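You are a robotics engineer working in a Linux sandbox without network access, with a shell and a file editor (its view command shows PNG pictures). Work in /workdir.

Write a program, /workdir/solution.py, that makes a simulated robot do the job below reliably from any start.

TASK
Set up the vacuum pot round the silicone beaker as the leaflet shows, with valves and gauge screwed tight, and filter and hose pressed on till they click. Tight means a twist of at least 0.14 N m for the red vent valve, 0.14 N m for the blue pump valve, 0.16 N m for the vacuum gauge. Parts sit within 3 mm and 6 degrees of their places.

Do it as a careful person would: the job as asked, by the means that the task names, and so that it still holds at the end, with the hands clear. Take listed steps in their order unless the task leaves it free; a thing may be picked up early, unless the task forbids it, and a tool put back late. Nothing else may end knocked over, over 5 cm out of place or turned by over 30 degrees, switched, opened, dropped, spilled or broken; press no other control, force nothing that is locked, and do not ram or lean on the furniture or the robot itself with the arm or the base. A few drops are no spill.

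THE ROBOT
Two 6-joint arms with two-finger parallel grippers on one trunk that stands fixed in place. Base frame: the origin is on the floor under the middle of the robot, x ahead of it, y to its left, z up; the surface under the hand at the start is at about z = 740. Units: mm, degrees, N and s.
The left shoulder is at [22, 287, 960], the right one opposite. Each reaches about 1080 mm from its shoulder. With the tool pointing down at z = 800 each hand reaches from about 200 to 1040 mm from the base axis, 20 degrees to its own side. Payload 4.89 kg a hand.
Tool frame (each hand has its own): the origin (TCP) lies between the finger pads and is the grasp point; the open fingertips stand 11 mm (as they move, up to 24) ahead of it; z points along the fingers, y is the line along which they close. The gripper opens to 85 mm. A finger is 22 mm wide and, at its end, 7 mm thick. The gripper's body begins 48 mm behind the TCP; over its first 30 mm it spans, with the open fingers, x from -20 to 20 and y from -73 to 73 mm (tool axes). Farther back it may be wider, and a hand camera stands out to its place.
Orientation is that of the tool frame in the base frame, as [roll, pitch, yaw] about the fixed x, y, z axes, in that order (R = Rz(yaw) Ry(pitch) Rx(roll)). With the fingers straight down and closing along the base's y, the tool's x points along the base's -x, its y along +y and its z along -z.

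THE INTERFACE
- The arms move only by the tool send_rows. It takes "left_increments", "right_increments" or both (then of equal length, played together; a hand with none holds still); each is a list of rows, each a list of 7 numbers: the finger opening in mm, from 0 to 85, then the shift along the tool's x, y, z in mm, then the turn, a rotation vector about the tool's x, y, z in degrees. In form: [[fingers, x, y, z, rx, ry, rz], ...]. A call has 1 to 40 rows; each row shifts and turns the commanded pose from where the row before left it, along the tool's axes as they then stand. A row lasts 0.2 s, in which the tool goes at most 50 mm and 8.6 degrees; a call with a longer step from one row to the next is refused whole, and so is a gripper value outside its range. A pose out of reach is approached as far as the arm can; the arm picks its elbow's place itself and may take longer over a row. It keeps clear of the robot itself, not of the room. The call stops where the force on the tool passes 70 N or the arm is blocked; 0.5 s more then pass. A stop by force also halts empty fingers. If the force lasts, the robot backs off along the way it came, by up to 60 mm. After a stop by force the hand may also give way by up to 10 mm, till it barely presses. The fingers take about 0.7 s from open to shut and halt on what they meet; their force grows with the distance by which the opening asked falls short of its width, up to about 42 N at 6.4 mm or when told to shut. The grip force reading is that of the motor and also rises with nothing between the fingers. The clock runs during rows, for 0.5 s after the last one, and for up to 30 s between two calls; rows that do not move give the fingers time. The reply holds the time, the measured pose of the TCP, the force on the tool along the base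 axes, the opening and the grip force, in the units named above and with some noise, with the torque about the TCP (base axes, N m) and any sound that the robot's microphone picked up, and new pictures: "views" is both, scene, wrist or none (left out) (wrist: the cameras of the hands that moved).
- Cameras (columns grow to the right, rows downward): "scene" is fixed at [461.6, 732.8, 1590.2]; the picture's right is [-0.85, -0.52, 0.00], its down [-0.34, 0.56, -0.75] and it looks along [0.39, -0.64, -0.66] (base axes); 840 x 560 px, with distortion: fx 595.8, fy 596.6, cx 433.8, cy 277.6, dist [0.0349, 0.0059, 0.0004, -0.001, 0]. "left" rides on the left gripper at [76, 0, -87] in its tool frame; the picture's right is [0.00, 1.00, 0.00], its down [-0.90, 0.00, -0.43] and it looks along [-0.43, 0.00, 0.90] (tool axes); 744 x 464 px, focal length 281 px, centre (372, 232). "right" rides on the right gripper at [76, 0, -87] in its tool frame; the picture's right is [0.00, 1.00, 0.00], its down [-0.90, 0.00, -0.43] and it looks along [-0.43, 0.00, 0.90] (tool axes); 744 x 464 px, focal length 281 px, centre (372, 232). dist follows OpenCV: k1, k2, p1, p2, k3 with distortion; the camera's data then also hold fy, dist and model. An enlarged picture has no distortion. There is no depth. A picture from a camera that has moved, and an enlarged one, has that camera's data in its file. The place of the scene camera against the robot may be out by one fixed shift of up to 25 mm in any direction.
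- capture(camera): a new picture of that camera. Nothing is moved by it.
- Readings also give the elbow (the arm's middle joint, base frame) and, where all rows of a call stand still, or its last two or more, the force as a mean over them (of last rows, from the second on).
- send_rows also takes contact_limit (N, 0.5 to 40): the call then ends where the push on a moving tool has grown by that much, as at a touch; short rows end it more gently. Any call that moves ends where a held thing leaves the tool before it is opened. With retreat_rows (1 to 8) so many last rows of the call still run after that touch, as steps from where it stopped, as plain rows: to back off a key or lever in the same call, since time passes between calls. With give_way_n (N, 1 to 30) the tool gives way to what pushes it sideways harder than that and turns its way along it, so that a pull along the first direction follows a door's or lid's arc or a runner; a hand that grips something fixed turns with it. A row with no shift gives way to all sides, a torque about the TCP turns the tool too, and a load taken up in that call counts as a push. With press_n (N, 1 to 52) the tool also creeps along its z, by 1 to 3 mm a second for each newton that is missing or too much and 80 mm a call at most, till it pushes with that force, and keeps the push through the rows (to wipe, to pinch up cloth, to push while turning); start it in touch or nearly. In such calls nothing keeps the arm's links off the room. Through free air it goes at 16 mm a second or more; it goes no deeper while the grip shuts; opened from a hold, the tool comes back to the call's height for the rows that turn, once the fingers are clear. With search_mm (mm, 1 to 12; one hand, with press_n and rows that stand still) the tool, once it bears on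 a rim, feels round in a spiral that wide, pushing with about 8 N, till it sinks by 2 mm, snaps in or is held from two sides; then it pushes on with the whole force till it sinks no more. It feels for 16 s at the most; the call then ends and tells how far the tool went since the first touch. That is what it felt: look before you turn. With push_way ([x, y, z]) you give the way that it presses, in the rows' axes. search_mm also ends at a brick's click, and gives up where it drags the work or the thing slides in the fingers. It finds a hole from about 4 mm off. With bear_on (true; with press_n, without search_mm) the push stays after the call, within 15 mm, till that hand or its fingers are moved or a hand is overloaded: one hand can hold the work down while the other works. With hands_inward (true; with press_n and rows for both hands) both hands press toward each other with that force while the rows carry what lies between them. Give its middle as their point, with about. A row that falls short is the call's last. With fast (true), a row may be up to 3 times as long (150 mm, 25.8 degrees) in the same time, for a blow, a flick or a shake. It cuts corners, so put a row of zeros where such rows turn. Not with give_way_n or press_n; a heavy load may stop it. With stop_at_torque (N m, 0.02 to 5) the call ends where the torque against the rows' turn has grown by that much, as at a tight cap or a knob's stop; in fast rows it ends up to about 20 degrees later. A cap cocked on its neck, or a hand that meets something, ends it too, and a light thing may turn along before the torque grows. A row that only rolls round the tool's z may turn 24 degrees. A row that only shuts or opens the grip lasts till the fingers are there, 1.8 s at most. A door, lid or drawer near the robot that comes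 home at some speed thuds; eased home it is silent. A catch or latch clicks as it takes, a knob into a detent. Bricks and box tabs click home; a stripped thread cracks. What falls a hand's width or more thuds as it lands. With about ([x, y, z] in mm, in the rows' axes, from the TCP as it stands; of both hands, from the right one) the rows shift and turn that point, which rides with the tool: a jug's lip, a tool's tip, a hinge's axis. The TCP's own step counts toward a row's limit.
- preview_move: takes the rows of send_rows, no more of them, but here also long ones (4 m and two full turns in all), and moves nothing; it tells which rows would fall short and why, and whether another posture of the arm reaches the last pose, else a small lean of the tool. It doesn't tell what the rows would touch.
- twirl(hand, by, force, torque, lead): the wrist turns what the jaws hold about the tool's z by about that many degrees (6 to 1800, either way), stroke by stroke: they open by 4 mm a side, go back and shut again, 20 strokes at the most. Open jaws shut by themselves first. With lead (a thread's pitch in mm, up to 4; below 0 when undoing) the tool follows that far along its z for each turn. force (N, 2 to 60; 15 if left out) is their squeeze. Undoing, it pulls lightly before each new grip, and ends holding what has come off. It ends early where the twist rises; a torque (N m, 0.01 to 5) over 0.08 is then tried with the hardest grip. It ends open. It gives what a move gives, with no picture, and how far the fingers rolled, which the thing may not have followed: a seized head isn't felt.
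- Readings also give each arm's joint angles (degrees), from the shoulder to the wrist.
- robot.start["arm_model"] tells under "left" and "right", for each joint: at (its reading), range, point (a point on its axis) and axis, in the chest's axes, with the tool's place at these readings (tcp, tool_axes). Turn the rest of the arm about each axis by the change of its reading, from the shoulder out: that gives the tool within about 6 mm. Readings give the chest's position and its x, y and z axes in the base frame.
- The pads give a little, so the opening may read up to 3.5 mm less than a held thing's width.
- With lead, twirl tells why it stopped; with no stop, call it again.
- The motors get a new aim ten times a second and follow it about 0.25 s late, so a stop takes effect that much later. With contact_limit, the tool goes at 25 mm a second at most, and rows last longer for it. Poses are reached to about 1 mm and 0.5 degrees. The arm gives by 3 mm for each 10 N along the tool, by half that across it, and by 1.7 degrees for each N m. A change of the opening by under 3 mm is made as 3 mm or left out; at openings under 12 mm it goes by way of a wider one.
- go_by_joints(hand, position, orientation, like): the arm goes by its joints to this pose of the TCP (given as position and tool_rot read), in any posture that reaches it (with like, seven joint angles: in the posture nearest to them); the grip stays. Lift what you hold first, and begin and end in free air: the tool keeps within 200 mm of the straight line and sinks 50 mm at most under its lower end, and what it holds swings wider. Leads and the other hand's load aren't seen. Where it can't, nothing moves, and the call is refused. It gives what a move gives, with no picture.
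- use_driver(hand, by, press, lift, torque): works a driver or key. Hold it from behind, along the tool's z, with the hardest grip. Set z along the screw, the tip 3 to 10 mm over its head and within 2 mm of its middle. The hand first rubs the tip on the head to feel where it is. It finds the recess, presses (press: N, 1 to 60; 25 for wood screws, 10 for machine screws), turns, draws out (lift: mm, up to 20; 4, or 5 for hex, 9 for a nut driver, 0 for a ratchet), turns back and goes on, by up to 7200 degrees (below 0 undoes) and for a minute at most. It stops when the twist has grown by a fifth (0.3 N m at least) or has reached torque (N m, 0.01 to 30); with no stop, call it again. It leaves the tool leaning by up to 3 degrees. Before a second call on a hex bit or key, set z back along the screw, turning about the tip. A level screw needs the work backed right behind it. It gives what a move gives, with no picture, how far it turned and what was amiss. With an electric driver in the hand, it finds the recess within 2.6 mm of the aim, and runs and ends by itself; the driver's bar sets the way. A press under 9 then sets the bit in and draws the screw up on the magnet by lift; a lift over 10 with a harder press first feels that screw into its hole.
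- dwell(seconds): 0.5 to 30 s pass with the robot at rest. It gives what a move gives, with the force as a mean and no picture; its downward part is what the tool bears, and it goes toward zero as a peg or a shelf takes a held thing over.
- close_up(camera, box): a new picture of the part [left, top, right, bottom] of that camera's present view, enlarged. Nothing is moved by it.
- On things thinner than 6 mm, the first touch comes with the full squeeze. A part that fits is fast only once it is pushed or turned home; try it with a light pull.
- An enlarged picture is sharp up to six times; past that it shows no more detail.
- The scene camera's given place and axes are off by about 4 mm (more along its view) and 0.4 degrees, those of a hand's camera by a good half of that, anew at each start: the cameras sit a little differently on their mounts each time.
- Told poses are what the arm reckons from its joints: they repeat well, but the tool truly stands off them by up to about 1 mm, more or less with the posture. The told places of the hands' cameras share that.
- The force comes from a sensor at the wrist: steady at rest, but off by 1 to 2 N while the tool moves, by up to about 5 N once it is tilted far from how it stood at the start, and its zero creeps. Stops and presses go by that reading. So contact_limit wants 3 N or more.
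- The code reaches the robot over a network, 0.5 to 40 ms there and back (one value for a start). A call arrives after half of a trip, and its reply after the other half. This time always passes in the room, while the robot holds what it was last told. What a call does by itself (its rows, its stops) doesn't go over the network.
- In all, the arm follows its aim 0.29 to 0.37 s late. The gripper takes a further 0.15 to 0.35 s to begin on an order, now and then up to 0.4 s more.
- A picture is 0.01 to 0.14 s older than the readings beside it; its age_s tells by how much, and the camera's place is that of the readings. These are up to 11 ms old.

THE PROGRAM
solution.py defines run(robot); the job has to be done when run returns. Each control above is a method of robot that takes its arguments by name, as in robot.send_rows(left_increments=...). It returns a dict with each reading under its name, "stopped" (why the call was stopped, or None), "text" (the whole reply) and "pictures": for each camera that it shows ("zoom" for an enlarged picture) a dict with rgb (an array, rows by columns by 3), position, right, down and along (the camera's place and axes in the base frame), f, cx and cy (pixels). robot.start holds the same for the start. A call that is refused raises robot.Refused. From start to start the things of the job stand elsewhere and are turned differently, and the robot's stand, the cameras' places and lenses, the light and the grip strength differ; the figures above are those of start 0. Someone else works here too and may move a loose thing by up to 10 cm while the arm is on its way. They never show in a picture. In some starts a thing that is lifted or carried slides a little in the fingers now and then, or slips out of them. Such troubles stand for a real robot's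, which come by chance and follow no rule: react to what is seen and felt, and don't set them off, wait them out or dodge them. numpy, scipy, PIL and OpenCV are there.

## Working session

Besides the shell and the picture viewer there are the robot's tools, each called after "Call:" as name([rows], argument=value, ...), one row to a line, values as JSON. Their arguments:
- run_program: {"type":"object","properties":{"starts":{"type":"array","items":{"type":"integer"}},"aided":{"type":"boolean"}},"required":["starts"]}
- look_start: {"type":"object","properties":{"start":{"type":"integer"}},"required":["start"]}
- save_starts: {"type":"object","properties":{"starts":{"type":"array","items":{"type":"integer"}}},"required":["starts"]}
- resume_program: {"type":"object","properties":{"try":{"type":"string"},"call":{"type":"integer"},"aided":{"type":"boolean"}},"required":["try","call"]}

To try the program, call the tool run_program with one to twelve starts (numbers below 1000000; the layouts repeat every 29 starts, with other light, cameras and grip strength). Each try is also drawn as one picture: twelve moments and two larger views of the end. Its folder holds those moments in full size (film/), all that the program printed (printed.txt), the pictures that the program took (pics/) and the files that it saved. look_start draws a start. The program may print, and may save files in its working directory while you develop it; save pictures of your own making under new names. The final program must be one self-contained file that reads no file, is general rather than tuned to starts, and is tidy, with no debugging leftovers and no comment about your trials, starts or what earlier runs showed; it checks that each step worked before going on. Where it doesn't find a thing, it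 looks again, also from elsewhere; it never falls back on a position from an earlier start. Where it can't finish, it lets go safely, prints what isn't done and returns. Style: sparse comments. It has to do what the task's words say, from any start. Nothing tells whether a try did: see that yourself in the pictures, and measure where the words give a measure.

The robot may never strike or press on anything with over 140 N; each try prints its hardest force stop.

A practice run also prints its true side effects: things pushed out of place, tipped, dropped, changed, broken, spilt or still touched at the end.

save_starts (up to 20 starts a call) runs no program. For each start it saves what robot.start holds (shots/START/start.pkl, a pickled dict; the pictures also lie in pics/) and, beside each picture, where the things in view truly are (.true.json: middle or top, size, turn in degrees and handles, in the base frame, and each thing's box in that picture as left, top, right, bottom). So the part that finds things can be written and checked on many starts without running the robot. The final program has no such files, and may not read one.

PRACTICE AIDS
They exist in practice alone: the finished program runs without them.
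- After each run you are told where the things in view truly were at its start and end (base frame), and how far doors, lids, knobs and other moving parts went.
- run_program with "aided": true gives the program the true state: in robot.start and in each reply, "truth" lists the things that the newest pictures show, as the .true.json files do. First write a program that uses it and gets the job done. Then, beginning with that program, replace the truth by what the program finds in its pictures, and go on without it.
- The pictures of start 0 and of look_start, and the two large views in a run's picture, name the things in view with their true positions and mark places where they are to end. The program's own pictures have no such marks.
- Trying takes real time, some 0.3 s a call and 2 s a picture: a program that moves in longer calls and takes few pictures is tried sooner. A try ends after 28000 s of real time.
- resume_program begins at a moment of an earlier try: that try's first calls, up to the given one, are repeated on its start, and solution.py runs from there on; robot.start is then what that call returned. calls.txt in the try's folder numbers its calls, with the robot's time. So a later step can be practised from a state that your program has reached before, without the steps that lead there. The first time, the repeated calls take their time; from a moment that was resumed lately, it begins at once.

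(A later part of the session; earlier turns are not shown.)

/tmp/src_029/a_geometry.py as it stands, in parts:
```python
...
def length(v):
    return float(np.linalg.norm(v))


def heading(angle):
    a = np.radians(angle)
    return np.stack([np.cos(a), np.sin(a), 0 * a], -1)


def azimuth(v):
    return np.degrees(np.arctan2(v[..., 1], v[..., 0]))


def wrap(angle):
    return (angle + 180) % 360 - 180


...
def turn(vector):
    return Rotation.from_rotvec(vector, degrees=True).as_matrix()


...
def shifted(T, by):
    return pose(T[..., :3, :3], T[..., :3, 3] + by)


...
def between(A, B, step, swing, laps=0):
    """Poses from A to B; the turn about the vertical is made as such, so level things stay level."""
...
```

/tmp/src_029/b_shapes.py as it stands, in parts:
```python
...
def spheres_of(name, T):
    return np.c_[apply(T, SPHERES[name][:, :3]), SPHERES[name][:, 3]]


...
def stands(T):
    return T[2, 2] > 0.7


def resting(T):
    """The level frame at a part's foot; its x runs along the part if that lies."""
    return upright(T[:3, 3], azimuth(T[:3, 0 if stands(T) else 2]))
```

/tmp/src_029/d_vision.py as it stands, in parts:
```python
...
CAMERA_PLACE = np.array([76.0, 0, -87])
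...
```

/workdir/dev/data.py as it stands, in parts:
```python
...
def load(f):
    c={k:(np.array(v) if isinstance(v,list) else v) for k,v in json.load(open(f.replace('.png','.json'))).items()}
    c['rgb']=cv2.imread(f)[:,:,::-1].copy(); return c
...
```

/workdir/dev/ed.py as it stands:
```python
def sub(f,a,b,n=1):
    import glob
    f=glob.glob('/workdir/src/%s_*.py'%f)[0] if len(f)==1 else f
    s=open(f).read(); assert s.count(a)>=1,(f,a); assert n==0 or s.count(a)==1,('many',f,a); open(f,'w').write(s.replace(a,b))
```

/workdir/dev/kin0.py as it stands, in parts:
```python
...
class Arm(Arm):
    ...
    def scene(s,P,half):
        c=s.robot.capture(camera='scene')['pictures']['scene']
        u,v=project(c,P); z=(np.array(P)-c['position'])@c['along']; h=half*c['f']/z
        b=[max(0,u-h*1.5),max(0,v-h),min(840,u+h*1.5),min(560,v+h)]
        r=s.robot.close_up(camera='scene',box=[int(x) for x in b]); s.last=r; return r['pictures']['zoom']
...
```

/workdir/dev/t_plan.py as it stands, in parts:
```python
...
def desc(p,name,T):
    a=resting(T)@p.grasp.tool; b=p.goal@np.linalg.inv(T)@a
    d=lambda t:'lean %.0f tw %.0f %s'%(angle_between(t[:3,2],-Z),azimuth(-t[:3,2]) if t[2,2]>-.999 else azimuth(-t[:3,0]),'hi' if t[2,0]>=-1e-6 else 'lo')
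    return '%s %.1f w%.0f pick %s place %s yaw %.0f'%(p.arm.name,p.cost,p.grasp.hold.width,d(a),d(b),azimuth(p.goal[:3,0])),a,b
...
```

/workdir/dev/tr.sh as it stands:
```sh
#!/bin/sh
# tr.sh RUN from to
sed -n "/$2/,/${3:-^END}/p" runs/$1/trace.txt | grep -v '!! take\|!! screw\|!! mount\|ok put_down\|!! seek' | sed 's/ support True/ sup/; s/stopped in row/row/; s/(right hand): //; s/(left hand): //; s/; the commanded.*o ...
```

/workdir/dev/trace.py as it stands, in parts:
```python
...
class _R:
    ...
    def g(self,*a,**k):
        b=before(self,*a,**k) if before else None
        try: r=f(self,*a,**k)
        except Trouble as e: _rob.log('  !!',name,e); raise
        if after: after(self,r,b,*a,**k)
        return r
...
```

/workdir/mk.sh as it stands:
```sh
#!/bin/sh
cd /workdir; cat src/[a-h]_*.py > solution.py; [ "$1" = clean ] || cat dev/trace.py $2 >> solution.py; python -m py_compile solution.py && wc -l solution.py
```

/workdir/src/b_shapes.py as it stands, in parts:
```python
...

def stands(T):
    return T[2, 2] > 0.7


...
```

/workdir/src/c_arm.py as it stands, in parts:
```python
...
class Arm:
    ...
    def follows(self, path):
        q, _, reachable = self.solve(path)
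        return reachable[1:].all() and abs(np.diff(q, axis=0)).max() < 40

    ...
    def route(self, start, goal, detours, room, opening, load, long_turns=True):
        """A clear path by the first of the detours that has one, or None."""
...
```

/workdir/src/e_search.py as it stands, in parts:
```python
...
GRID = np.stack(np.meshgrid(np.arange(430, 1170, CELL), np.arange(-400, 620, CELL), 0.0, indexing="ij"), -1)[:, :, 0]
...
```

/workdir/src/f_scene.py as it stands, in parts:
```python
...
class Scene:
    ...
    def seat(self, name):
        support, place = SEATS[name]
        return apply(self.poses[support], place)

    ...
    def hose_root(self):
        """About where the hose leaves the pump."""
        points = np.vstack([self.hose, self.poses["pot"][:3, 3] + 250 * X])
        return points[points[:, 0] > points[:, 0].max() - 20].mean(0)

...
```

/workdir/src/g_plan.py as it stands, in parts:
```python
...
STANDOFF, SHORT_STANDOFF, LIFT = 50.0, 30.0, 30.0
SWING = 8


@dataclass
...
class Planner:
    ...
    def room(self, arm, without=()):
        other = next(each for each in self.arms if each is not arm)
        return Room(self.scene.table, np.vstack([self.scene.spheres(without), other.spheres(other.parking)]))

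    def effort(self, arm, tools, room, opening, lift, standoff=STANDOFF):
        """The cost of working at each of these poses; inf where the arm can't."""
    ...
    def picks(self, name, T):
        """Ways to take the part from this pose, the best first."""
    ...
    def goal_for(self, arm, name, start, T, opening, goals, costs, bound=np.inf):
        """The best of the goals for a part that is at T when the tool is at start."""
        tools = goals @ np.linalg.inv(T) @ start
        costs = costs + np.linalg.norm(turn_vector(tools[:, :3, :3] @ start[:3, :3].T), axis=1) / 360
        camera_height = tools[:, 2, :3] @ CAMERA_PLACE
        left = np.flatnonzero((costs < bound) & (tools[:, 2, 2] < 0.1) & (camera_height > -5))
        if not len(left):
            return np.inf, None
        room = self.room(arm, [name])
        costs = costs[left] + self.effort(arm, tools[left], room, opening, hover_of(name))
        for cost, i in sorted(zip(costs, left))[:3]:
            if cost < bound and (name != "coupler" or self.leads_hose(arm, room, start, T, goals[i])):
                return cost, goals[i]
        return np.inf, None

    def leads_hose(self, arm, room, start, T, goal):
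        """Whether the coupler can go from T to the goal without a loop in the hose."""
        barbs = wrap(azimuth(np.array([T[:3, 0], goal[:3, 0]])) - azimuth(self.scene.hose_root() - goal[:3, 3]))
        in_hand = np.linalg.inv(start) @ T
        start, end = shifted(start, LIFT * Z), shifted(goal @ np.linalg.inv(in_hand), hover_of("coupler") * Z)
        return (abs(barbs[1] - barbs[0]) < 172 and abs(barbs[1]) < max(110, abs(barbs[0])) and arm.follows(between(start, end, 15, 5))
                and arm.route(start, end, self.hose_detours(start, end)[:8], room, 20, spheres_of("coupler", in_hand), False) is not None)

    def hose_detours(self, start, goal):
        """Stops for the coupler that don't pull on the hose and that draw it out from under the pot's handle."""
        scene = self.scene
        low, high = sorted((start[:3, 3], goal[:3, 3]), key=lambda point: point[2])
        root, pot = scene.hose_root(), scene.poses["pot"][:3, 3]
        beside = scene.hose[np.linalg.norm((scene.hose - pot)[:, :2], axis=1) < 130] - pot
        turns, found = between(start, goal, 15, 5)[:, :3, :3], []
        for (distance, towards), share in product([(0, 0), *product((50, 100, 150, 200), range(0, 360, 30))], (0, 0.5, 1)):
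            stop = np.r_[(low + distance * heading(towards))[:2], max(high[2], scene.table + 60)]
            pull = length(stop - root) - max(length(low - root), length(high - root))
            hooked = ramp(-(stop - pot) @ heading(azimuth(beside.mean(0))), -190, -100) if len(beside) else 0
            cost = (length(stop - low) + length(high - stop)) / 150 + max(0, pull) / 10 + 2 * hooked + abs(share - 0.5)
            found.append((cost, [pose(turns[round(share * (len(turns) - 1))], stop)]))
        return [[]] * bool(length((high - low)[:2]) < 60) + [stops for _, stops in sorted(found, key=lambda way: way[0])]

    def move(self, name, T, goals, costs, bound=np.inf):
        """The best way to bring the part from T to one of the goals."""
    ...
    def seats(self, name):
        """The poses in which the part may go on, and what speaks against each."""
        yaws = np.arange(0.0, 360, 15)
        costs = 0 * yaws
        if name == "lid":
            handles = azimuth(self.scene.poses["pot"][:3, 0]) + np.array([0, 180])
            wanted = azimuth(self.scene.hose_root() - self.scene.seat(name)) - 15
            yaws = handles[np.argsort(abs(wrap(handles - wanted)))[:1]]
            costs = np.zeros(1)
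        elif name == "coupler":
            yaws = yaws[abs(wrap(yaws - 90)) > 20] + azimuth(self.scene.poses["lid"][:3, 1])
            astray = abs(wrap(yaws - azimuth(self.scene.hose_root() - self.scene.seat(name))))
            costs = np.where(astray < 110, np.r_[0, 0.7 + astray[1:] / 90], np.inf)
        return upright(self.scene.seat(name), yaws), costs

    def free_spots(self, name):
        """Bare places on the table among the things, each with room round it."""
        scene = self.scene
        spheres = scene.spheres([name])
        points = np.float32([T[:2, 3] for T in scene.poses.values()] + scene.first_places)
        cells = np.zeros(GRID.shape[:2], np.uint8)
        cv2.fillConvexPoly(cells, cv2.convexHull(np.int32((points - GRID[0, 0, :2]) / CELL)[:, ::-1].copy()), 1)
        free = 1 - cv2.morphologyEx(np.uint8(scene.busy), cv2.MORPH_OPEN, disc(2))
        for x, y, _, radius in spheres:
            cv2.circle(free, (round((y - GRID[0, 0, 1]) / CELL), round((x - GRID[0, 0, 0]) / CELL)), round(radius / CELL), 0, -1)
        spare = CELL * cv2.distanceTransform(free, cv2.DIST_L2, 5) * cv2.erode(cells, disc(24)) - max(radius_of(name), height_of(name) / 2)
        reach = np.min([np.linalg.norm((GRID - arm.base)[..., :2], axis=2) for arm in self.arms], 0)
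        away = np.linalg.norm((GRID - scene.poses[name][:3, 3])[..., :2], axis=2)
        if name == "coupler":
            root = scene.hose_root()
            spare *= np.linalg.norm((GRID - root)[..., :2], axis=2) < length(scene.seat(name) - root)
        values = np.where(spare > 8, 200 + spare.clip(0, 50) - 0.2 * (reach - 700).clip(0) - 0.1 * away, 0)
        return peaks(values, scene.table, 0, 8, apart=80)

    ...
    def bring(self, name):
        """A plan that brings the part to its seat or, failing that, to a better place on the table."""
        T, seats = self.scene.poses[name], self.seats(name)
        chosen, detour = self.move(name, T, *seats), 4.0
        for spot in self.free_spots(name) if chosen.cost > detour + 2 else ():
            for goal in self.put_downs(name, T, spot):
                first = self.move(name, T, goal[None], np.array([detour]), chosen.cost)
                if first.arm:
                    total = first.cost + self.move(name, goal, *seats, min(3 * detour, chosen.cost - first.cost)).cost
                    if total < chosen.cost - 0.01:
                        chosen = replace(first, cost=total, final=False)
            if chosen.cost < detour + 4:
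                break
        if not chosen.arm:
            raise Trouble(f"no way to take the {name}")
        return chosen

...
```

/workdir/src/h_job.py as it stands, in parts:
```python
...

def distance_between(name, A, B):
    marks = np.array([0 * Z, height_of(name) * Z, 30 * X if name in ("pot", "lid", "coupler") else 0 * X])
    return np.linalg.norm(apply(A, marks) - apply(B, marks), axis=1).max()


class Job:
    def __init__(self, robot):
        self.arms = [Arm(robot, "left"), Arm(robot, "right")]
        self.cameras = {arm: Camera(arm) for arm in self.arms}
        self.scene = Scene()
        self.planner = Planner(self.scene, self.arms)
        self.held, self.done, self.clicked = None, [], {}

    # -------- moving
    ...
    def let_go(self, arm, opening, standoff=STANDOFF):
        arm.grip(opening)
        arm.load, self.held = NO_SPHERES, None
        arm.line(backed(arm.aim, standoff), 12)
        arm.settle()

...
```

```bash
cd /workdir && cat > dev/t_c.py <<'E'
import sys; a=sys.argv[1:]; sys.argv=['x','none']+a; exec(open('dev/t_plan.py').read())
S.built.remove('coupler'); T=pickle.load(open(f'v/scene{d}.pkl','rb'))['poses']['coupler']; S.poses['coupler']=T
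print(T[:3,3],azimuth(T[:3,2]),azimuth(T[:3,0]),S.seat('coupler'),S.hose_root())
goals,costs=P.seats('coupler')
for pick in P.picks('coupler',T)[:14]:
    arm=pick.arm; st=resting(T)@pick.grasp.tool; tools=goals@np.linalg.inv(T)@st; room=P.room(arm,['coupler'])
    e=P.effort(arm,tools,room,pick.grasp.hold.opening,70)+costs; ok=(tools[:,2,2]<.1)&(tools[:,2,:3]@CAMERA_PLACE>-5)
    pick.goal=goals[0]; print(desc(pick,'coupler',T)[0][:42],pick.grasp.hold.opening,[('%.0f %.1f'%(azimuth(g[:3,0]),c),int(arm.follows(between(shifted(st,30*Z),shifted(t,70*Z),15,5))),int(P.leads_hose(arm,room,st,T,g))) for g,c,o,t in zip(goals,e,ok,tools) if o and np.isfinite(c)])
E
python dev/t_c.py 61; python dev/t_c.py 67
```

```text
[ 904.08 -197.61  886.93] 26.363221733691876 -63.65735891880979 [ 793.33   23.2  1040.16] [1100.  -10.  886.]
right 0.7 w19 pick lean 45 tw -154 lo plac 32 []
right 1.0 w19 pick lean 45 tw -154 hi plac 32 []
right 1.2 w19 pick lean 30 tw -154 lo plac 32 []
right 1.4 w19 pick lean 30 tw -154 hi plac 32 []
right 1.5 w19 pick lean 15 tw -154 lo plac 32 []
right 1.6 w19 pick lean 15 tw -154 hi plac 32 []
right 2.0 w19 pick lean 45 tw -154 lo plac 25.7 []
right 2.2 w19 pick lean 45 tw -154 hi plac 25.7 []
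right 2.4 w19 pick lean 30 tw -154 lo plac 25.7 []
right 2.5 w19 pick lean 30 tw -154 hi plac 25.7 []
right 2.7 w19 pick lean 15 tw -154 lo plac 25.7 []
right 2.8 w19 pick lean 15 tw -154 hi plac 25.7 []
right 5.3 w35 pick lean 30 tw 116 hi place 42.3 []
right 5.5 w35 pick lean 30 tw 116 lo place 42.3 []
[ 741.48 -238.48  887.13] -29.114023268957155 -119.10958092068317 [ 775.01  -30.65 1040.36] [1100.  -10.  886.]
right 0.3 w19 pick lean 45 tw 151 hi place 32 []
right 0.3 w19 pick lean 45 tw 151 lo place 32 []
left 0.5 w19 pick lean 45 tw 151 lo place  32 []
left 0.5 w19 pick lean 30 tw 151 lo place  32 []
right 0.5 w19 pick lean 30 tw -29 hi place 32 []
right 0.5 w19 pick lean 30 tw 151 hi place 32 []
right 0.5 w19 pick lean 30 tw 151 lo place 32 []
right 0.6 w19 pick lean 30 tw -29 lo place 32 [('-1 0.9', 0, 0), ('14 1.5', 0, 0), ('-106 2.7', 1, 1), ('-91 3.2', 1, 1), ('-61 2.7', 0, 0), ('-46 1.8', 0, 0), ('-31 1.7', 0, 0), ('-16 1.8', 0, 0)]
right 0.7 w19 pick lean 15 tw -29 hi place 32 []
right 0.7 w19 pick lean 15 tw 151 hi place 32 []
right 0.7 w19 pick lean 15 tw 151 lo place 32 []
right 0.7 w19 pick lean 15 tw -29 lo place 32 [('14 2.3', 0, 0), ('-106 3.4', 1, 1), ('-46 2.3', 0, 0), ('-31 2.1', 0, 0)]
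right 0.8 w19 pick lean 0 tw -29 hi place  32 []
right 0.8 w19 pick lean 0 tw 151 hi place  32 []
```

```bash
cd /workdir && python - <<'E'
import sys; sys.path.insert(0,'dev')
from ed import sub
sub('g','''        for cost, i in sorted(zip(costs, left))[:3]:''','''        for cost, i in sorted(zip(costs, left)):''')
sub('g','''            astray = abs(wrap(yaws - azimuth(self.scene.hose_root() - self.scene.seat(name))))
            costs = np.where(astray < 110, np.r_[0, 0.7 + astray[1:] / 90], np.inf)
''','''            span = self.scene.hose_root() - self.scene.seat(name)
            astray = abs(wrap(yaws - azimuth(span)))
            costs = np.r_[0, 0.7 + astray[1:] / 90] + (length(span) + 0.9 * astray - HOSE_REACH - 40).clip(0) / 20
''')
sub('g','''            root = scene.hose_root()
            spare *= np.linalg.norm((GRID - root)[..., :2], axis=2) < length(scene.seat(name) - root)
''','''            spare *= np.linalg.norm((GRID - scene.hose_root())[..., :2], axis=2) < HOSE_REACH
''')
sub('g','max(length(low - root), length(high - root))','max(length(low - root), length(high - root), HOSE_REACH)')
sub('g','SWING = 8\n','SWING = 8\nHOSE_REACH = 460.0\n')
sub('g','''                first = self.move(name, T, goal[None], np.array([detour]), chosen.cost)
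                if first.arm:''','''                first = self.move(name, T, goal[None], np.array([detour]), chosen.cost)
                if first.arm and distance_between(name, T, goal) > 25:''')
s=open('src/h_job.py').read()
i=s.index('def distance_between'); j=s.index('class Job')
fn=s[i:j]; open('src/h_job.py','w').write(s[:i]+s[j:])
sub('b','def stands(T):',fn+'def stands(T):')
E
python dev/t_plan.py coupler 58 59 60 61 62 63 64 65 66 67 68 69
```

```text
58 coupler    [ 776. -211.] barb 166 SHUNT right 6.1 w19 pick lean 45 tw -104 lo place lean 45 tw -149 lo yaw 121 | route (16, array([ 772., -244.])) pot [788.  30.] t 14
58 coupler    [ 715. -107.] barb 121  right 1.3 w19 pick lean 45 tw -149 lo place lean 45 tw -93 hi yaw -2 | route (31, array([ 784., -168.])) pot [788.  30.] t 1
59 coupler    [857. -49.] barb 80  right 3.5 w19 pick lean 15 tw -100 hi place lean 15 tw -140 hi yaw 40 | route (23, array([656., -52.])) pot [652.  28.] t 1
60 coupler    [ 823. -277.] barb 45  right 1.4 w19 pick lean 45 tw 135 hi place lean 45 tw -92 lo yaw -1 | route (27, array([ 808., -113.])) pot [791.  33.] t 1
61 coupler    [ 904. -198.] barb -64 SHUNT right 7.9 w19 pick lean 45 tw -154 hi place lean 45 tw -19 hi yaw 71 | route (28, array([ 812., -216.])) pot [736.   7.] t 31
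61 coupler    [ 711. -226.] barb 71  right 2.2 w19 pick lean 45 tw 161 lo place lean 45 tw -76 hi yaw 16 | route (26, array([ 741., -132.])) pot [736.   7.] t 1
62 coupler    [ 681. -108.] barb 167  right 2.2 w19 pick lean 45 tw -103 lo place lean 45 tw -83 hi yaw 9 | route (37, array([ 762., -179.])) pot [743.  59.] t 1
63 coupler    [829.  64.] barb -171 SHUNT right 6.2 w19 pick lean 45 tw -81 hi place lean 45 tw -126 hi yaw 144 | route (21, array([832., -52.])) pot [654.  30.] t 20
63 coupler    [ 714. -132.] barb 144  right 1.3 w19 pick lean 45 tw -126 lo place lean 45 tw -89 hi yaw -1 | route (34, array([ 802., -149.])) pot [654.  30.] t 1
64 coupler    [930. -25.] barb 168 SHUNT right 7.2 w19 pick lean 45 tw -102 lo place lean 45 tw -147 lo yaw 123 | route (16, array([810., -76.])) pot [662. 105.] t 5
64 coupler    [ 727. -104.] barb 123  right 2.1 w19 pick lean 45 tw -147 lo place lean 46 tw -89 hi yaw -2 | route (31, array([709., -16.])) pot [662. 105.] t 1
65 coupler    [ 849. -270.] barb 36  right 2.4 w19 pick lean 45 tw 126 hi place lean 45 tw -80 lo yaw 6 | route (28, array([736., -80.])) pot [651.  27.] t 1
66 coupler    [ 783. -167.] barb 27  right 5.4 w19 pick lean 15 tw 117 lo place lean 75 tw -118 hi yaw -28 | route (26, array([ 863., -204.])) pot [813.  22.] t 2
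67 coupler    [ 741. -238.] barb -119  right 3.5 w19 pick lean 30 tw -29 lo place lean 60 tw 171 hi yaw -106 | route (28, array([758., -48.])) pot [776.  29.] t 1
68 coupler    [ 883. -208.] barb 129 SHUNT right 12.8 w19 pick lean 30 tw -141 lo place lean 30 tw 129 lo yaw 39 | route (21, array([ 880., -204.])) pot [688. 171.] t 19
68 coupler    [ 695. -126.] barb 39 SHUNT right 6.7 w19 pick lean 45 tw -51 hi place lean 45 tw -141 hi yaw -51 | route (19, array([ 708., -143.])) pot [688. 171.] t 5
68 coupler    [ 720. -129.] barb -51  left 1.8 w19 pick lean 45 tw -141 lo place lean 45 tw 69 hi yaw -19 | route (29, array([703.,  58.])) pot [688. 171.] t 1
69 coupler    [ 872. -249.] barb -51 SHUNT right 6.3 w19 pick lean 45 tw -141 hi place lean 45 tw -51 hi yaw 39 | route (19, array([ 839., -250.])) pot [671.  39.] t 3
69 coupler    [ 729. -250.] barb 39  right 1.4 w19 pick lean 45 tw 129 hi place lean 45 tw -86 lo yaw 4 | route (26, array([716., -83.])) pot [671.  39.] t 1
```

```bash
cd /workdir && python - <<'E'
import sys; sys.path.insert(0,'dev')
from ed import sub
sub('f','''    def measure_table(self, views):''','''    def winding(self, T):
        """How far the barb of a coupler at T is turned from the way to the pump; the hose tells the sense of a half turn."""
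        direct, offsets = azimuth(self.hose_root() - T[:3, 3]), self.hose - T[:3, 3]
        angle, near = wrap(azimuth(T[:3, 0]) - direct), offsets[np.linalg.norm(offsets, axis=1) < 130]
        if abs(angle) > 140 and angle * (near @ heading(direct + 90)).sum() < 0:
            return angle - np.copysign(360, angle)
        return angle

    def measure_table(self, views):''')
sub('g','''        barbs = wrap(azimuth(np.array([T[:3, 0], goal[:3, 0]])) - azimuth(self.scene.hose_root() - goal[:3, 3]))
        in_hand = np.linalg.inv(start) @ T
''','''        winding = self.scene.winding(T) + wrap(azimuth(goal[:3, 0]) - azimuth(T[:3, 0]))
        in_hand = np.linalg.inv(start) @ T
''')
sub('g','''        return (abs(barbs[1] - barbs[0]) < 172 and abs(barbs[1]) < max(110, abs(barbs[0])) and arm.follows''','''        return (abs(winding) < 125 and arm.follows''')
sub('h','''        self.let_go(held.arm, held.hold.opening)

    def hover''','''        self.let_go(held.arm, held.hold.opening)
        if held.name == "coupler":
            scene.doubt = goal[:2, 3]

    def hover''')
E
python dev/t_plan.py coupler 58 63 64 68; ./mk.sh
```

```text
58 coupler    [ 776. -211.] barb 166 SHUNT right 6.1 w19 pick lean 45 tw -104 lo place lean 45 tw -149 lo yaw 121 | route (16, array([ 772., -244.])) pot [788.  30.] t 11
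58 coupler    [ 715. -107.] barb 121  right 1.3 w19 pick lean 45 tw -149 lo place lean 45 tw -93 hi yaw -2 | route (31, array([ 784., -168.])) pot [788.  30.] t 1
63 coupler    [829.  64.] barb -171 SHUNT right 6.6 w19 pick lean 30 tw -81 hi place lean 30 tw -36 hi yaw -126 | route (18, array([832.,  31.])) pot [654.  30.] t 13
63 coupler    [ 690. -136.] barb -126  right 1.3 w19 pick lean 45 tw -36 hi place lean 45 tw -89 lo yaw -1 | route (32, array([ 807., -148.])) pot [654.  30.] t 1
64 coupler    [930. -25.] barb 168 SHUNT right 7.2 w19 pick lean 45 tw -102 lo place lean 45 tw -147 lo yaw 123 | route (16, array([810., -76.])) pot [662. 105.] t 3
64 coupler    [ 727. -104.] barb 123  right 2.1 w19 pick lean 45 tw -147 lo place lean 46 tw -89 hi yaw -2 | route (31, array([709., -16.])) pot [662. 105.] t 1
68 coupler    [ 883. -208.] barb 129 SHUNT right 7.4 w19 pick lean 15 tw -141 lo place lean 15 tw 39 lo yaw -51 | route (37, array([ 876., -197.])) pot [688. 171.] t 5
68 coupler    [ 720. -129.] barb -51  left 1.8 w19 pick lean 45 tw -141 lo place lean 45 tw 69 hi yaw -19 | route (29, array([703.,  58.])) pot [688. 171.] t 1
1856 solution.py
```

```bash
cd /workdir && python - <<'E'
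import sys; sys.path.insert(0,'dev')
from ed import sub
sub('g','''        winding = self.scene.winding(T) + wrap(azimuth(goal[:3, 0]) - azimuth(T[:3, 0]))
        in_hand = np.linalg.inv(start) @ T
''','''        swing, in_hand = wrap(azimuth(goal[:3, 0]) - azimuth(T[:3, 0])), np.linalg.inv(start) @ T
''')
sub('g','''        return (abs(winding) < 125 and arm.follows(between(start, end, 15, 5))
                and arm.route(start, end, self.hose_detours(start, end)[:8], room, 20, spheres_of("coupler", in_hand), False) is not None)''',
'''        if abs(swing) > 170 or abs(self.scene.winding(T) + swing) > 125 or not arm.follows(between(start, end, 15, 5)):
            return False
        return arm.route(start, end, self.hose_detours(start, end)[:8], room, 20, spheres_of("coupler", in_hand), False) is not None''')
E
./mk.sh
```

```text
1856 solution.py
```

Call:
run_program(starts=[92,101,90,94], aided=true)

```text
start 92: the program ran to its end; ended at 1469 s after 595 calls; force stops 0; side effects: none; picture: runs/030_start92/film.png
truly, at the start (base frame, mm): vacuum pot middle [655.0, 30.0, 929.0], turned -89.0 degrees; silicone beaker middle [809.0, -69.0, 918.0], turned 138.0 degrees; rubber gasket middle [859.0, 377.0, 887.0], turned 102.0 degrees; acrylic lid middle [624.0, 370.0, 899.0], turned 178.0 degrees; red vent valve middle [740.0, 212.0, 891.0], turned 131.0 degrees; blue pump valve middle [609.0, -211.0, 891.0], turned -152.0 degrees; vacuum gauge middle [941.0, -84.0, 897.0], turned 35.0 degrees; air filter middle [939.0, -186.0, 887.0], turned 69.0 degrees; blue hose coupler middle [827.0, 46.0, 887.0], turned 8.0 degrees; gauge block middle [805.0, -170.0, 885.0], turned -90.0 degrees
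truly, at the end (base frame, mm): vacuum pot middle [655.0, 30.0, 929.0], turned -89.0 degrees; silicone beaker middle [654.0, 31.0, 926.0], turned 138.0 degrees; rubber gasket middle [655.0, 30.0, 982.0], turned 102.0 degrees; acrylic lid middle [655.0, 29.0, 1005.0], turned -89.0 degrees; red vent valve middle [654.0, 88.0, 1029.0], turned 122.0 degrees; blue pump valve middle [657.0, -31.0, 1029.0], turned -143.0 degrees; vacuum gauge middle [655.0, 29.0, 1038.0], turned 63.0 degrees; air filter middle [654.0, 88.0, 1059.0], turned 139.0 degrees; blue hose coupler middle [748.0, 207.0, 888.0], turned 105.0 degrees; long mould wall middle [756.0, -530.0, 777.0], turned 0.0 degrees
filter: the right arm stopped: stopped in row 18 (right hand): the held thing left the tool; the commanded pose is now the measured one
coupler: the coupler now lies where it is easier to take
coupler: the coupler now lies where it is easier to take
coupler: the coupler now lies where it is easier to take
coupler: the coupler now lies where it is easier to take
coupler: the coupler now lies where it is easier to take
coupler: the coupler now lies where it is easier to take
coupler: the coupler now lies where it is easier to take
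coupler: the coupler now lies where it is easier to take
coupler: the coupler now lies where it is easier to take
coupler: the coupler now lies where it is easier to take
coupler: the left arm stopped: stopped in row 14 (left hand): the held thing left the tool; the commanded pose is now the measured one
coupler: the coupler now lies where it is easier to take
Stopped, as the coupler now lies where it is easier to take. Not done: coupler.

start 101: the program ran to its end; ended at 1025 s after 459 calls; force stops 0; side effects: none; picture: runs/030_start101/film.png
truly, at the start (base frame, mm): vacuum pot middle [725.0, 80.0, 929.0], turned -90.0 degrees; silicone beaker middle [709.0, -118.0, 918.0], turned -6.0 degrees; rubber gasket middle [890.0, 320.0, 887.0], turned -90.0 degrees; acrylic lid middle [663.0, 350.0, 899.0], turned 1.0 degrees; red vent valve middle [557.0, -168.0, 891.0], turned 120.0 degrees; blue pump valve middle [555.0, -221.0, 891.0], turned -36.0 degrees; vacuum gauge middle [899.0, -94.0, 897.0], turned 164.0 degrees; air filter middle [709.0, -194.0, 887.0], turned -113.0 degrees; blue hose coupler middle [597.0, 4.0, 887.0], turned -41.0 degrees; gauge block middle [805.0, -120.0, 885.0], turned -90.0 degrees
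truly, at the end (base frame, mm): vacuum pot middle [725.0, 80.0, 929.0], turned -90.0 degrees; silicone beaker middle [725.0, 79.0, 926.0], turned -10.0 degrees; rubber gasket middle [726.0, 81.0, 982.0], turned -90.0 degrees; acrylic lid middle [726.0, 81.0, 1005.0], turned -91.0 degrees; red vent valve middle [727.0, 141.0, 1029.0], turned -170.0 degrees; blue pump valve middle [726.0, 21.0, 1029.0], turned -60.0 degrees; vacuum gauge middle [726.0, 81.0, 1038.0], turned 175.0 degrees; air filter middle [727.0, 141.0, 1059.0], turned 176.0 degrees; blue hose coupler middle [729.0, 25.0, 1059.0], turned -40.0 degrees
beaker: the beaker has left the fingers
coupler: the coupler now lies where it is easier to take
coupler: the coupler now lies where it is easier to take

start 90: the program ran to its end; ended at 476 s after 246 calls; force stops 0; side effects: none; picture: runs/030_start90/film.png
truly, at the start (base frame, mm): vacuum pot middle [735.0, 8.0, 929.0], turned -166.0 degrees; silicone beaker middle [652.0, -176.0, 918.0], turned -173.0 degrees; rubber gasket middle [935.0, 290.0, 887.0], turned -87.0 degrees; acrylic lid middle [705.0, 304.0, 899.0], turned 1.0 degrees; red vent valve middle [648.0, -256.0, 891.0], turned 167.0 degrees; blue pump valve middle [1023.0, -75.0, 891.0], turned 129.0 degrees; vacuum gauge middle [751.0, -224.0, 897.0], turned 124.0 degrees; air filter middle [891.0, -252.0, 887.0], turned 157.0 degrees; blue hose coupler middle [921.0, -196.0, 887.0], turned 114.0 degrees; gauge block middle [855.0, -170.0, 885.0], turned -90.0 degrees
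truly, at the end (base frame, mm): vacuum pot middle [735.0, 8.0, 929.0], turned -166.0 degrees; silicone beaker middle [735.0, 8.0, 926.0], turned -173.0 degrees; rubber gasket middle [736.0, 8.0, 982.0], turned -86.0 degrees; acrylic lid middle [737.0, 8.0, 1005.0], turned 14.0 degrees; red vent valve middle [679.0, -7.0, 1029.0], turned -172.0 degrees; blue pump valve middle [796.0, 22.0, 1033.0], turned -148.0 degrees; vacuum gauge middle [751.0, -224.0, 897.0], turned 124.0 degrees; air filter middle [891.0, -252.0, 887.0], turned 157.0 degrees; blue hose coupler middle [921.0, -196.0, 887.0], turned 114.0 degrees
blue valve: the blue valve now lies where it is easier to take
blue valve: no clear way for the left arm
blue valve: no clear way for the left arm
blue valve: no clear way for the left arm
blue valve: no clear way for the left arm
blue valve: no clear way for the left arm
blue valve: no clear way for the left arm
Stopped, as no clear way for the left arm. Not done: blue valve, gauge, filter, coupler.

start 94: the program ran to its end; ended at 959 s after 436 calls; force stops 0; side effects: none; picture: runs/030_start94/film.png
truly, at the start (base frame, mm): vacuum pot middle [651.0, 28.0, 929.0], turned 20.0 degrees; silicone beaker middle [713.0, -190.0, 918.0], turned -90.0 degrees; rubber gasket middle [890.0, 270.0, 887.0], turned -90.0 degrees; acrylic lid middle [665.0, 296.0, 899.0], turned -106.0 degrees; red vent valve middle [567.0, -266.0, 891.0], turned 140.0 degrees; blue pump valve middle [627.0, -174.0, 891.0], turned 82.0 degrees; vacuum gauge middle [965.0, -186.0, 897.0], turned 165.0 degrees; air filter middle [833.0, 29.0, 887.0], turned -142.0 degrees; blue hose coupler middle [842.0, -254.0, 887.0], turned -145.0 degrees
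truly, at the end (base frame, mm): vacuum pot middle [651.0, 28.0, 929.0], turned 20.0 degrees; silicone beaker middle [651.0, 29.0, 926.0], turned -86.0 degrees; rubber gasket middle [650.0, 27.0, 982.0], turned -89.0 degrees; acrylic lid middle [650.0, 28.0, 1005.0], turned 20.0 degrees; red vent valve middle [594.0, 8.0, 1029.0], turned -171.0 degrees; blue pump valve middle [707.0, 48.0, 1029.0], turned -170.0 degrees; vacuum gauge middle [650.0, 28.0, 1038.0], turned -157.0 degrees; air filter middle [594.0, 8.0, 1059.0], turned 168.0 degrees; blue hose coupler middle [712.0, 48.0, 1059.0], turned -87.0 degrees; long mould wall middle [756.0, -530.0, 777.0], turned 0.0 degrees
beaker: the beaker has left the fingers
filter: the filter now lies where it is easier to take
```

```bash
cd /workdir && dev/tr.sh 030_start92 "DONE gauge" | grep -v "locate\|took\|^ \[ " | head -70; dev/tr.sh 030_start90 "DONE red" | head -30
```

```text
[322 715] DONE gauge cpu 91
[322 715] PLAN filter SHUNT [ 703.7 -210.9 887.2] right 6.1 w 18.7 32 pick lean 45 tw -110 hi place lean 45 tw -110 hi yaw 65
[330 739] > right ['row 18 the held thing left the tool] F [-1.1 -0.9 -1.3] w 0.0
[330 739] !! put_down the right arm stopped: row 18 the held thing left the tool; the commanded pose is now the measured one
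[330 739] !! put_on the right arm stopped: row 18 the held thing left the tool; the commanded pose is now the measured one
[333 742] ok review None
[337 745] ok seek None
[337 745] PLAN filter right 1.4 w 18.7 32 pick lean 30 tw 67 lo place lean 60 tw -180 hi yaw 180
[348 780] held 0.75 [1.1 0.1 0.8] 0.0 filter [ 653. 87.2 1110.3] yaw -180 tilt 0.2 TRUE [653, 87] 1112.0 y139 t0
[348 780] sup 0.78 0.73 by [-0.6 0.4 -0.8] seat [ 653.4 88.7 1040.1] red valve [ 653.4 88.7 1000.4] yaw -1 TRUE [654, 88] 1002.0 y122 t0
[352 785] held 0.83 [ 0.8 -0. 0.6] 0.2 filter [ 653.3 89.5 1063.7] yaw -180 tilt 0.2 TRUE [653, 89] 1065.0 y139 t0
[352 785] sup 0.57 0.49 by [ 0.8 -0.1 2.1] seat [ 654.2 88.7 1042.3] red valve [ 654.2 88.7 1002.6] yaw -1 TRUE [654, 88] 1002.0 y122 t0
[358 800] > right ['row 6 touch'] F [ 0.9 0.3 -1.3] w 18.9
[360 804] > right ['heard: snap', 'row 14 touch'] F [-0.2 -0.3 -2.1] w 18.9
[360 804] pushed True [-0.5 0.3 -4. ] F [-0.2 -0.3 -2.1]
[367 810] sup 0.68 0.65 by [-0.6 -0.2 -0.1] seat [ 653.6 88.5 1042.2] red valve [ 653.6 88.5 1002.5] yaw -1 TRUE [654, 88] 1002.0 y122 t0
[367 810] inspect 0.68 0.65 0.56 0.56 off [ 0.3 -0.2 -0.2] filter [ 653.9 88.3 1042. ] yaw 179 TRUE [654, 88] 1041.0 y139 t0
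[367 810] DONE filter cpu 107
[367 810] PLAN coupler SHUNT [759.2 246. 887. ] left 10.6 w 18.7 32 pick lean 15 tw 97 lo place lean 15 tw -128 lo yaw -38
[379 871] held 0.78 [ 1.8 0.2 -0.5] 0.2 coupler [770.5 261. 917.2] yaw 52 tilt 90.0 TRUE [773, 256] 907.0 y-79 t90
[384 880] !! put_on the coupler now lies where it is easier to take
[388 883] ok review None
[388 883] PLAN coupler SHUNT [787. 262.4 887. ] left 9.0 w 18.7 32 pick lean 30 tw 138 lo place lean 30 tw -87 lo yaw 3
[398 934] held 0.58 [0.5 0.7 0.3] 0.1 coupler [785.7 279.5 917.1] yaw 93 tilt 89.2 TRUE [790, 278] 907.0 y-26 t89
[403 943] !! put_on the coupler now lies where it is easier to take
[407 946] ok review None
[407 946] PLAN coupler SHUNT [832.2 310.4 887. ] left 8.9 w 18.7 32 pick lean 30 tw 174 lo place lean 30 tw -96 lo yaw -6
[417 994] held 0.60 [-0.1 0.1 -0.1] 0.0 coupler [833.9 328.2 917.3] yaw 84 tilt 89.8 TRUE [839, 326] 904.0 y150 t94
[422 1003] !! put_on the coupler now lies where it is easier to take
[426 1006] ok review None
[426 1006] PLAN coupler SHUNT [770.3 286.7 887. ] left 6.2 w 18.7 32 pick lean 45 tw 154 hi place lean 45 tw 109 hi yaw 19
[436 1028] held 0.53 [ 0.1 -0.3 0.1] 0.1 coupler [776.3 269.4 917.8] yaw -71 tilt 89.3 TRUE [772, 268] 907.0 y21 t90
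[441 1036] !! put_on the coupler now lies where it is easier to take
[445 1039] ok review None
[445 1039] PLAN coupler SHUNT [802.5 282.4 887. ] left 8.9 w 18.7 32 pick lean 30 tw 175 lo place lean 30 tw -95 lo yaw -5
[455 1087] held 0.60 [0.1 0.5 0.1] 0.2 coupler [804.5 299.7 916.7] yaw 85 tilt 90.1 TRUE [809, 298] 907.0 y55 t90
[460 1096] !! put_on the coupler now lies where it is easier to take
[464 1100] ok review None
[464 1100] PLAN coupler SHUNT [835.4 317. 887. ] left 8.9 w 18.7 32 pick lean 30 tw 165 lo place lean 30 tw -105 lo yaw -15
[474 1149] held 0.76 [ 0.5 0.7 -0.1] 2.4 SLID coupler [838.9 333.5 917.7] yaw 74 tilt 91.5 TRUE [844, 331] 906.0 y137 t93
[479 1158] !! put_on the coupler now lies where it is easier to take
[483 1162] ok review None
[483 1162] PLAN coupler SHUNT [770.4 286.7 887. ] left 6.2 w 18.7 32 pick lean 45 tw 153 hi place lean 45 tw 108 hi yaw 18
[493 1184] held 0.47 [ 0.3 -0.3 0.3] 0.1 coupler [776.9 269.6 916. ] yaw -71 tilt 89.8 TRUE [773, 268] 905.0 y21 t90
[498 1193] !! put_on the coupler now lies where it is easier to take
[502 1196] ok review None
[502 1196] PLAN coupler SHUNT [802.3 282.4 887. ] left 8.9 w 18.7 32 pick lean 30 tw 175 lo place lean 30 tw -95 lo yaw -5
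[512 1245] held 0.74 [0.4 0.4 0.3] 0.1 coupler [804.3 299.4 917.1] yaw 85 tilt 89.8 TRUE [809, 297] 907.0 y169 t90
[517 1254] !! put_on the coupler now lies where it is easier to take
[521 1258] ok review None
[521 1258] PLAN coupler SHUNT [836.3 316.7 887. ] left 9.9 w 18.7 32 pick lean 30 tw 168 lo place lean 30 tw -102 lo yaw -12
[531 1306] held 0.73 [0.3 0.4 0.2] 0.2 coupler [840.6 332.5 917.6] yaw 78 tilt 90.5 TRUE [845, 330] 907.0 y157 t91
[536 1315] !! put_on the coupler now lies where it is easier to take
[540 1318] ok review None
[540 1318] PLAN coupler SHUNT [770.5 286.8 887. ] left 6.2 w 18.7 32 pick lean 45 tw 153 hi place lean 45 tw 108 hi yaw 18
[550 1342] held 0.55 [ 0.2 -0.1 0.2] 0.0 coupler [776.8 270.1 916.4] yaw -71 tilt 89.5 TRUE [773, 269] 905.0 y19 t90
[555 1351] !! put_on the coupler now lies where it is easier to take
[559 1354] ok review None
[559 1354] PLAN coupler SHUNT [800.2 280.4 887. ] left 8.9 w 18.7 32 pick lean 30 tw 174 lo place lean 30 tw -96 lo yaw -6
[567 1400] > left ['row 14 the held thing left the tool] F [0.6 2.1 0.3] w 0.0
[567 1400] !! put_down the left arm stopped: row 14 the held thing left the tool; the commanded pose is now the measured one
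[567 1400] !! put_on the left arm stopped: row 14 the held thing left the tool; the commanded pose is now the measured one
[570 1403] ok review None
[574 1405] ok seek None
[574 1405] PLAN coupler SHUNT [723. 200. 887.] left 8.9 w 18.7 32 pick lean 15 tw -2 hi place lean 15 tw 43 hi yaw -47
[584 1452] held 0.63 [0.5 0.4 0.2] 0.1 coupler [736.3 211.4 916.9] yaw 43 tilt 89.7 TRUE [739, 208] 906.0 y-45 t90
[589 1460] !! put_on the coupler now lies where it is easier to take
[593 1464] ok review None
[595 1469] END cpu 858
[206 378] DONE red valve cpu 75
[206 378] PLAN blue valve SHUNT [ 663.4 -132.7 890.3] right 7.4 w 54.0 70.0 pick lean 45 tw -142 hi place lean 45 tw -142 hi yaw 124
[209 390] locate 0.88 0.87 by [-0.6 -0.6 0. ] blue valve [1024. -74.8 889.8] yaw -51 tilt 89.2 TRUE [1023, -75] 878.0 y129 t90
[213 399] took 0.80 shown 0.81 [ 0.1 -0. -0.1] 0.1 w 53.3 blue valve [1023.8 -75.1 889.9] yaw -52 tilt 89.3 TRUE [1024, -75] 907.0 y122 t90 F [-0.2 -1.2 -0.6]
[217 413] held 0.93 [ 0. -0.2 -0. ] 0.0 blue valve [ 681.3 -151.5 919.6] yaw -52 tilt 89.3 TRUE [681, -151] 907.0 y87 t90
 [-131.4 -155.5 -113.1]
[222 422] !! put_on the blue valve now lies where it is easier to take
[222 422] PLAN blue valve right 1.2 w 26.8 42 pick lean 45 tw -52 hi place lean 44 tw -180 lo yaw 180
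[225 427] locate 0.80 0.80 by [-5.3 -3.8 -0.3] blue valve [ 675. -157.6 890. ] yaw -51 tilt 88.8 TRUE [675, -158] 874.0 y-142 t90
[229 435] took 0.87 shown 0.87 [-0. 0. 0.] 0.0 w 26.7 blue valve [ 675.5 -157. 889.9] yaw -51 tilt 88.7 TRUE [675, -157] 903.0 y-142 t90 F [ 0.6 -1.5 -0.2]
[233 449] held 0.67 [ 0.2 -0.2 0.1] 0.5 blue valve [ 795.2 21.5 1072.7] yaw 180 tilt 0.2 TRUE [794, 21] 1072.0 y-148 t1
[233 449] sup 0.92 1.09 by [ 1.6 0.1 -1.5] seat [ 796. 22.5 1001.6] lid [737.7 8.2 984. ] yaw 14 TRUE [737, 8] 984.0 y14 t0
[237 455] held 0.81 [0.1 0.1 0.1] 0.1 blue valve [ 795.9 22.5 1017.9] yaw 180 tilt 0.2 TRUE [795, 22] 1017.0 y-148 t1
[237 455] sup 0.88 1.01 by [ 0.5 0. -0.3] seat [ 796.5 22.5 1001.3] lid [738.2 8.3 983.7] yaw 14 TRUE [737, 8] 984.0 y14 t0
 [-0.2 3.8 9.4] [0.3 0. 6. ]
[244 468] STROKE blue valve left 31 lean 0 tw 72 hi
[246 476] STROKE blue valve left 31 lean 0 tw 72 hi
[246 476] STROKE blue valve left 31 lean 0 tw 72 hi
[246 476] STROKE blue valve left 31 lean 0 tw 72 hi
[246 476] STROKE blue valve left 31 lean 0 tw 72 hi
[246 476] STROKE blue valve left 31 lean 0 tw 72 hi
[246 476] END cpu 141
```

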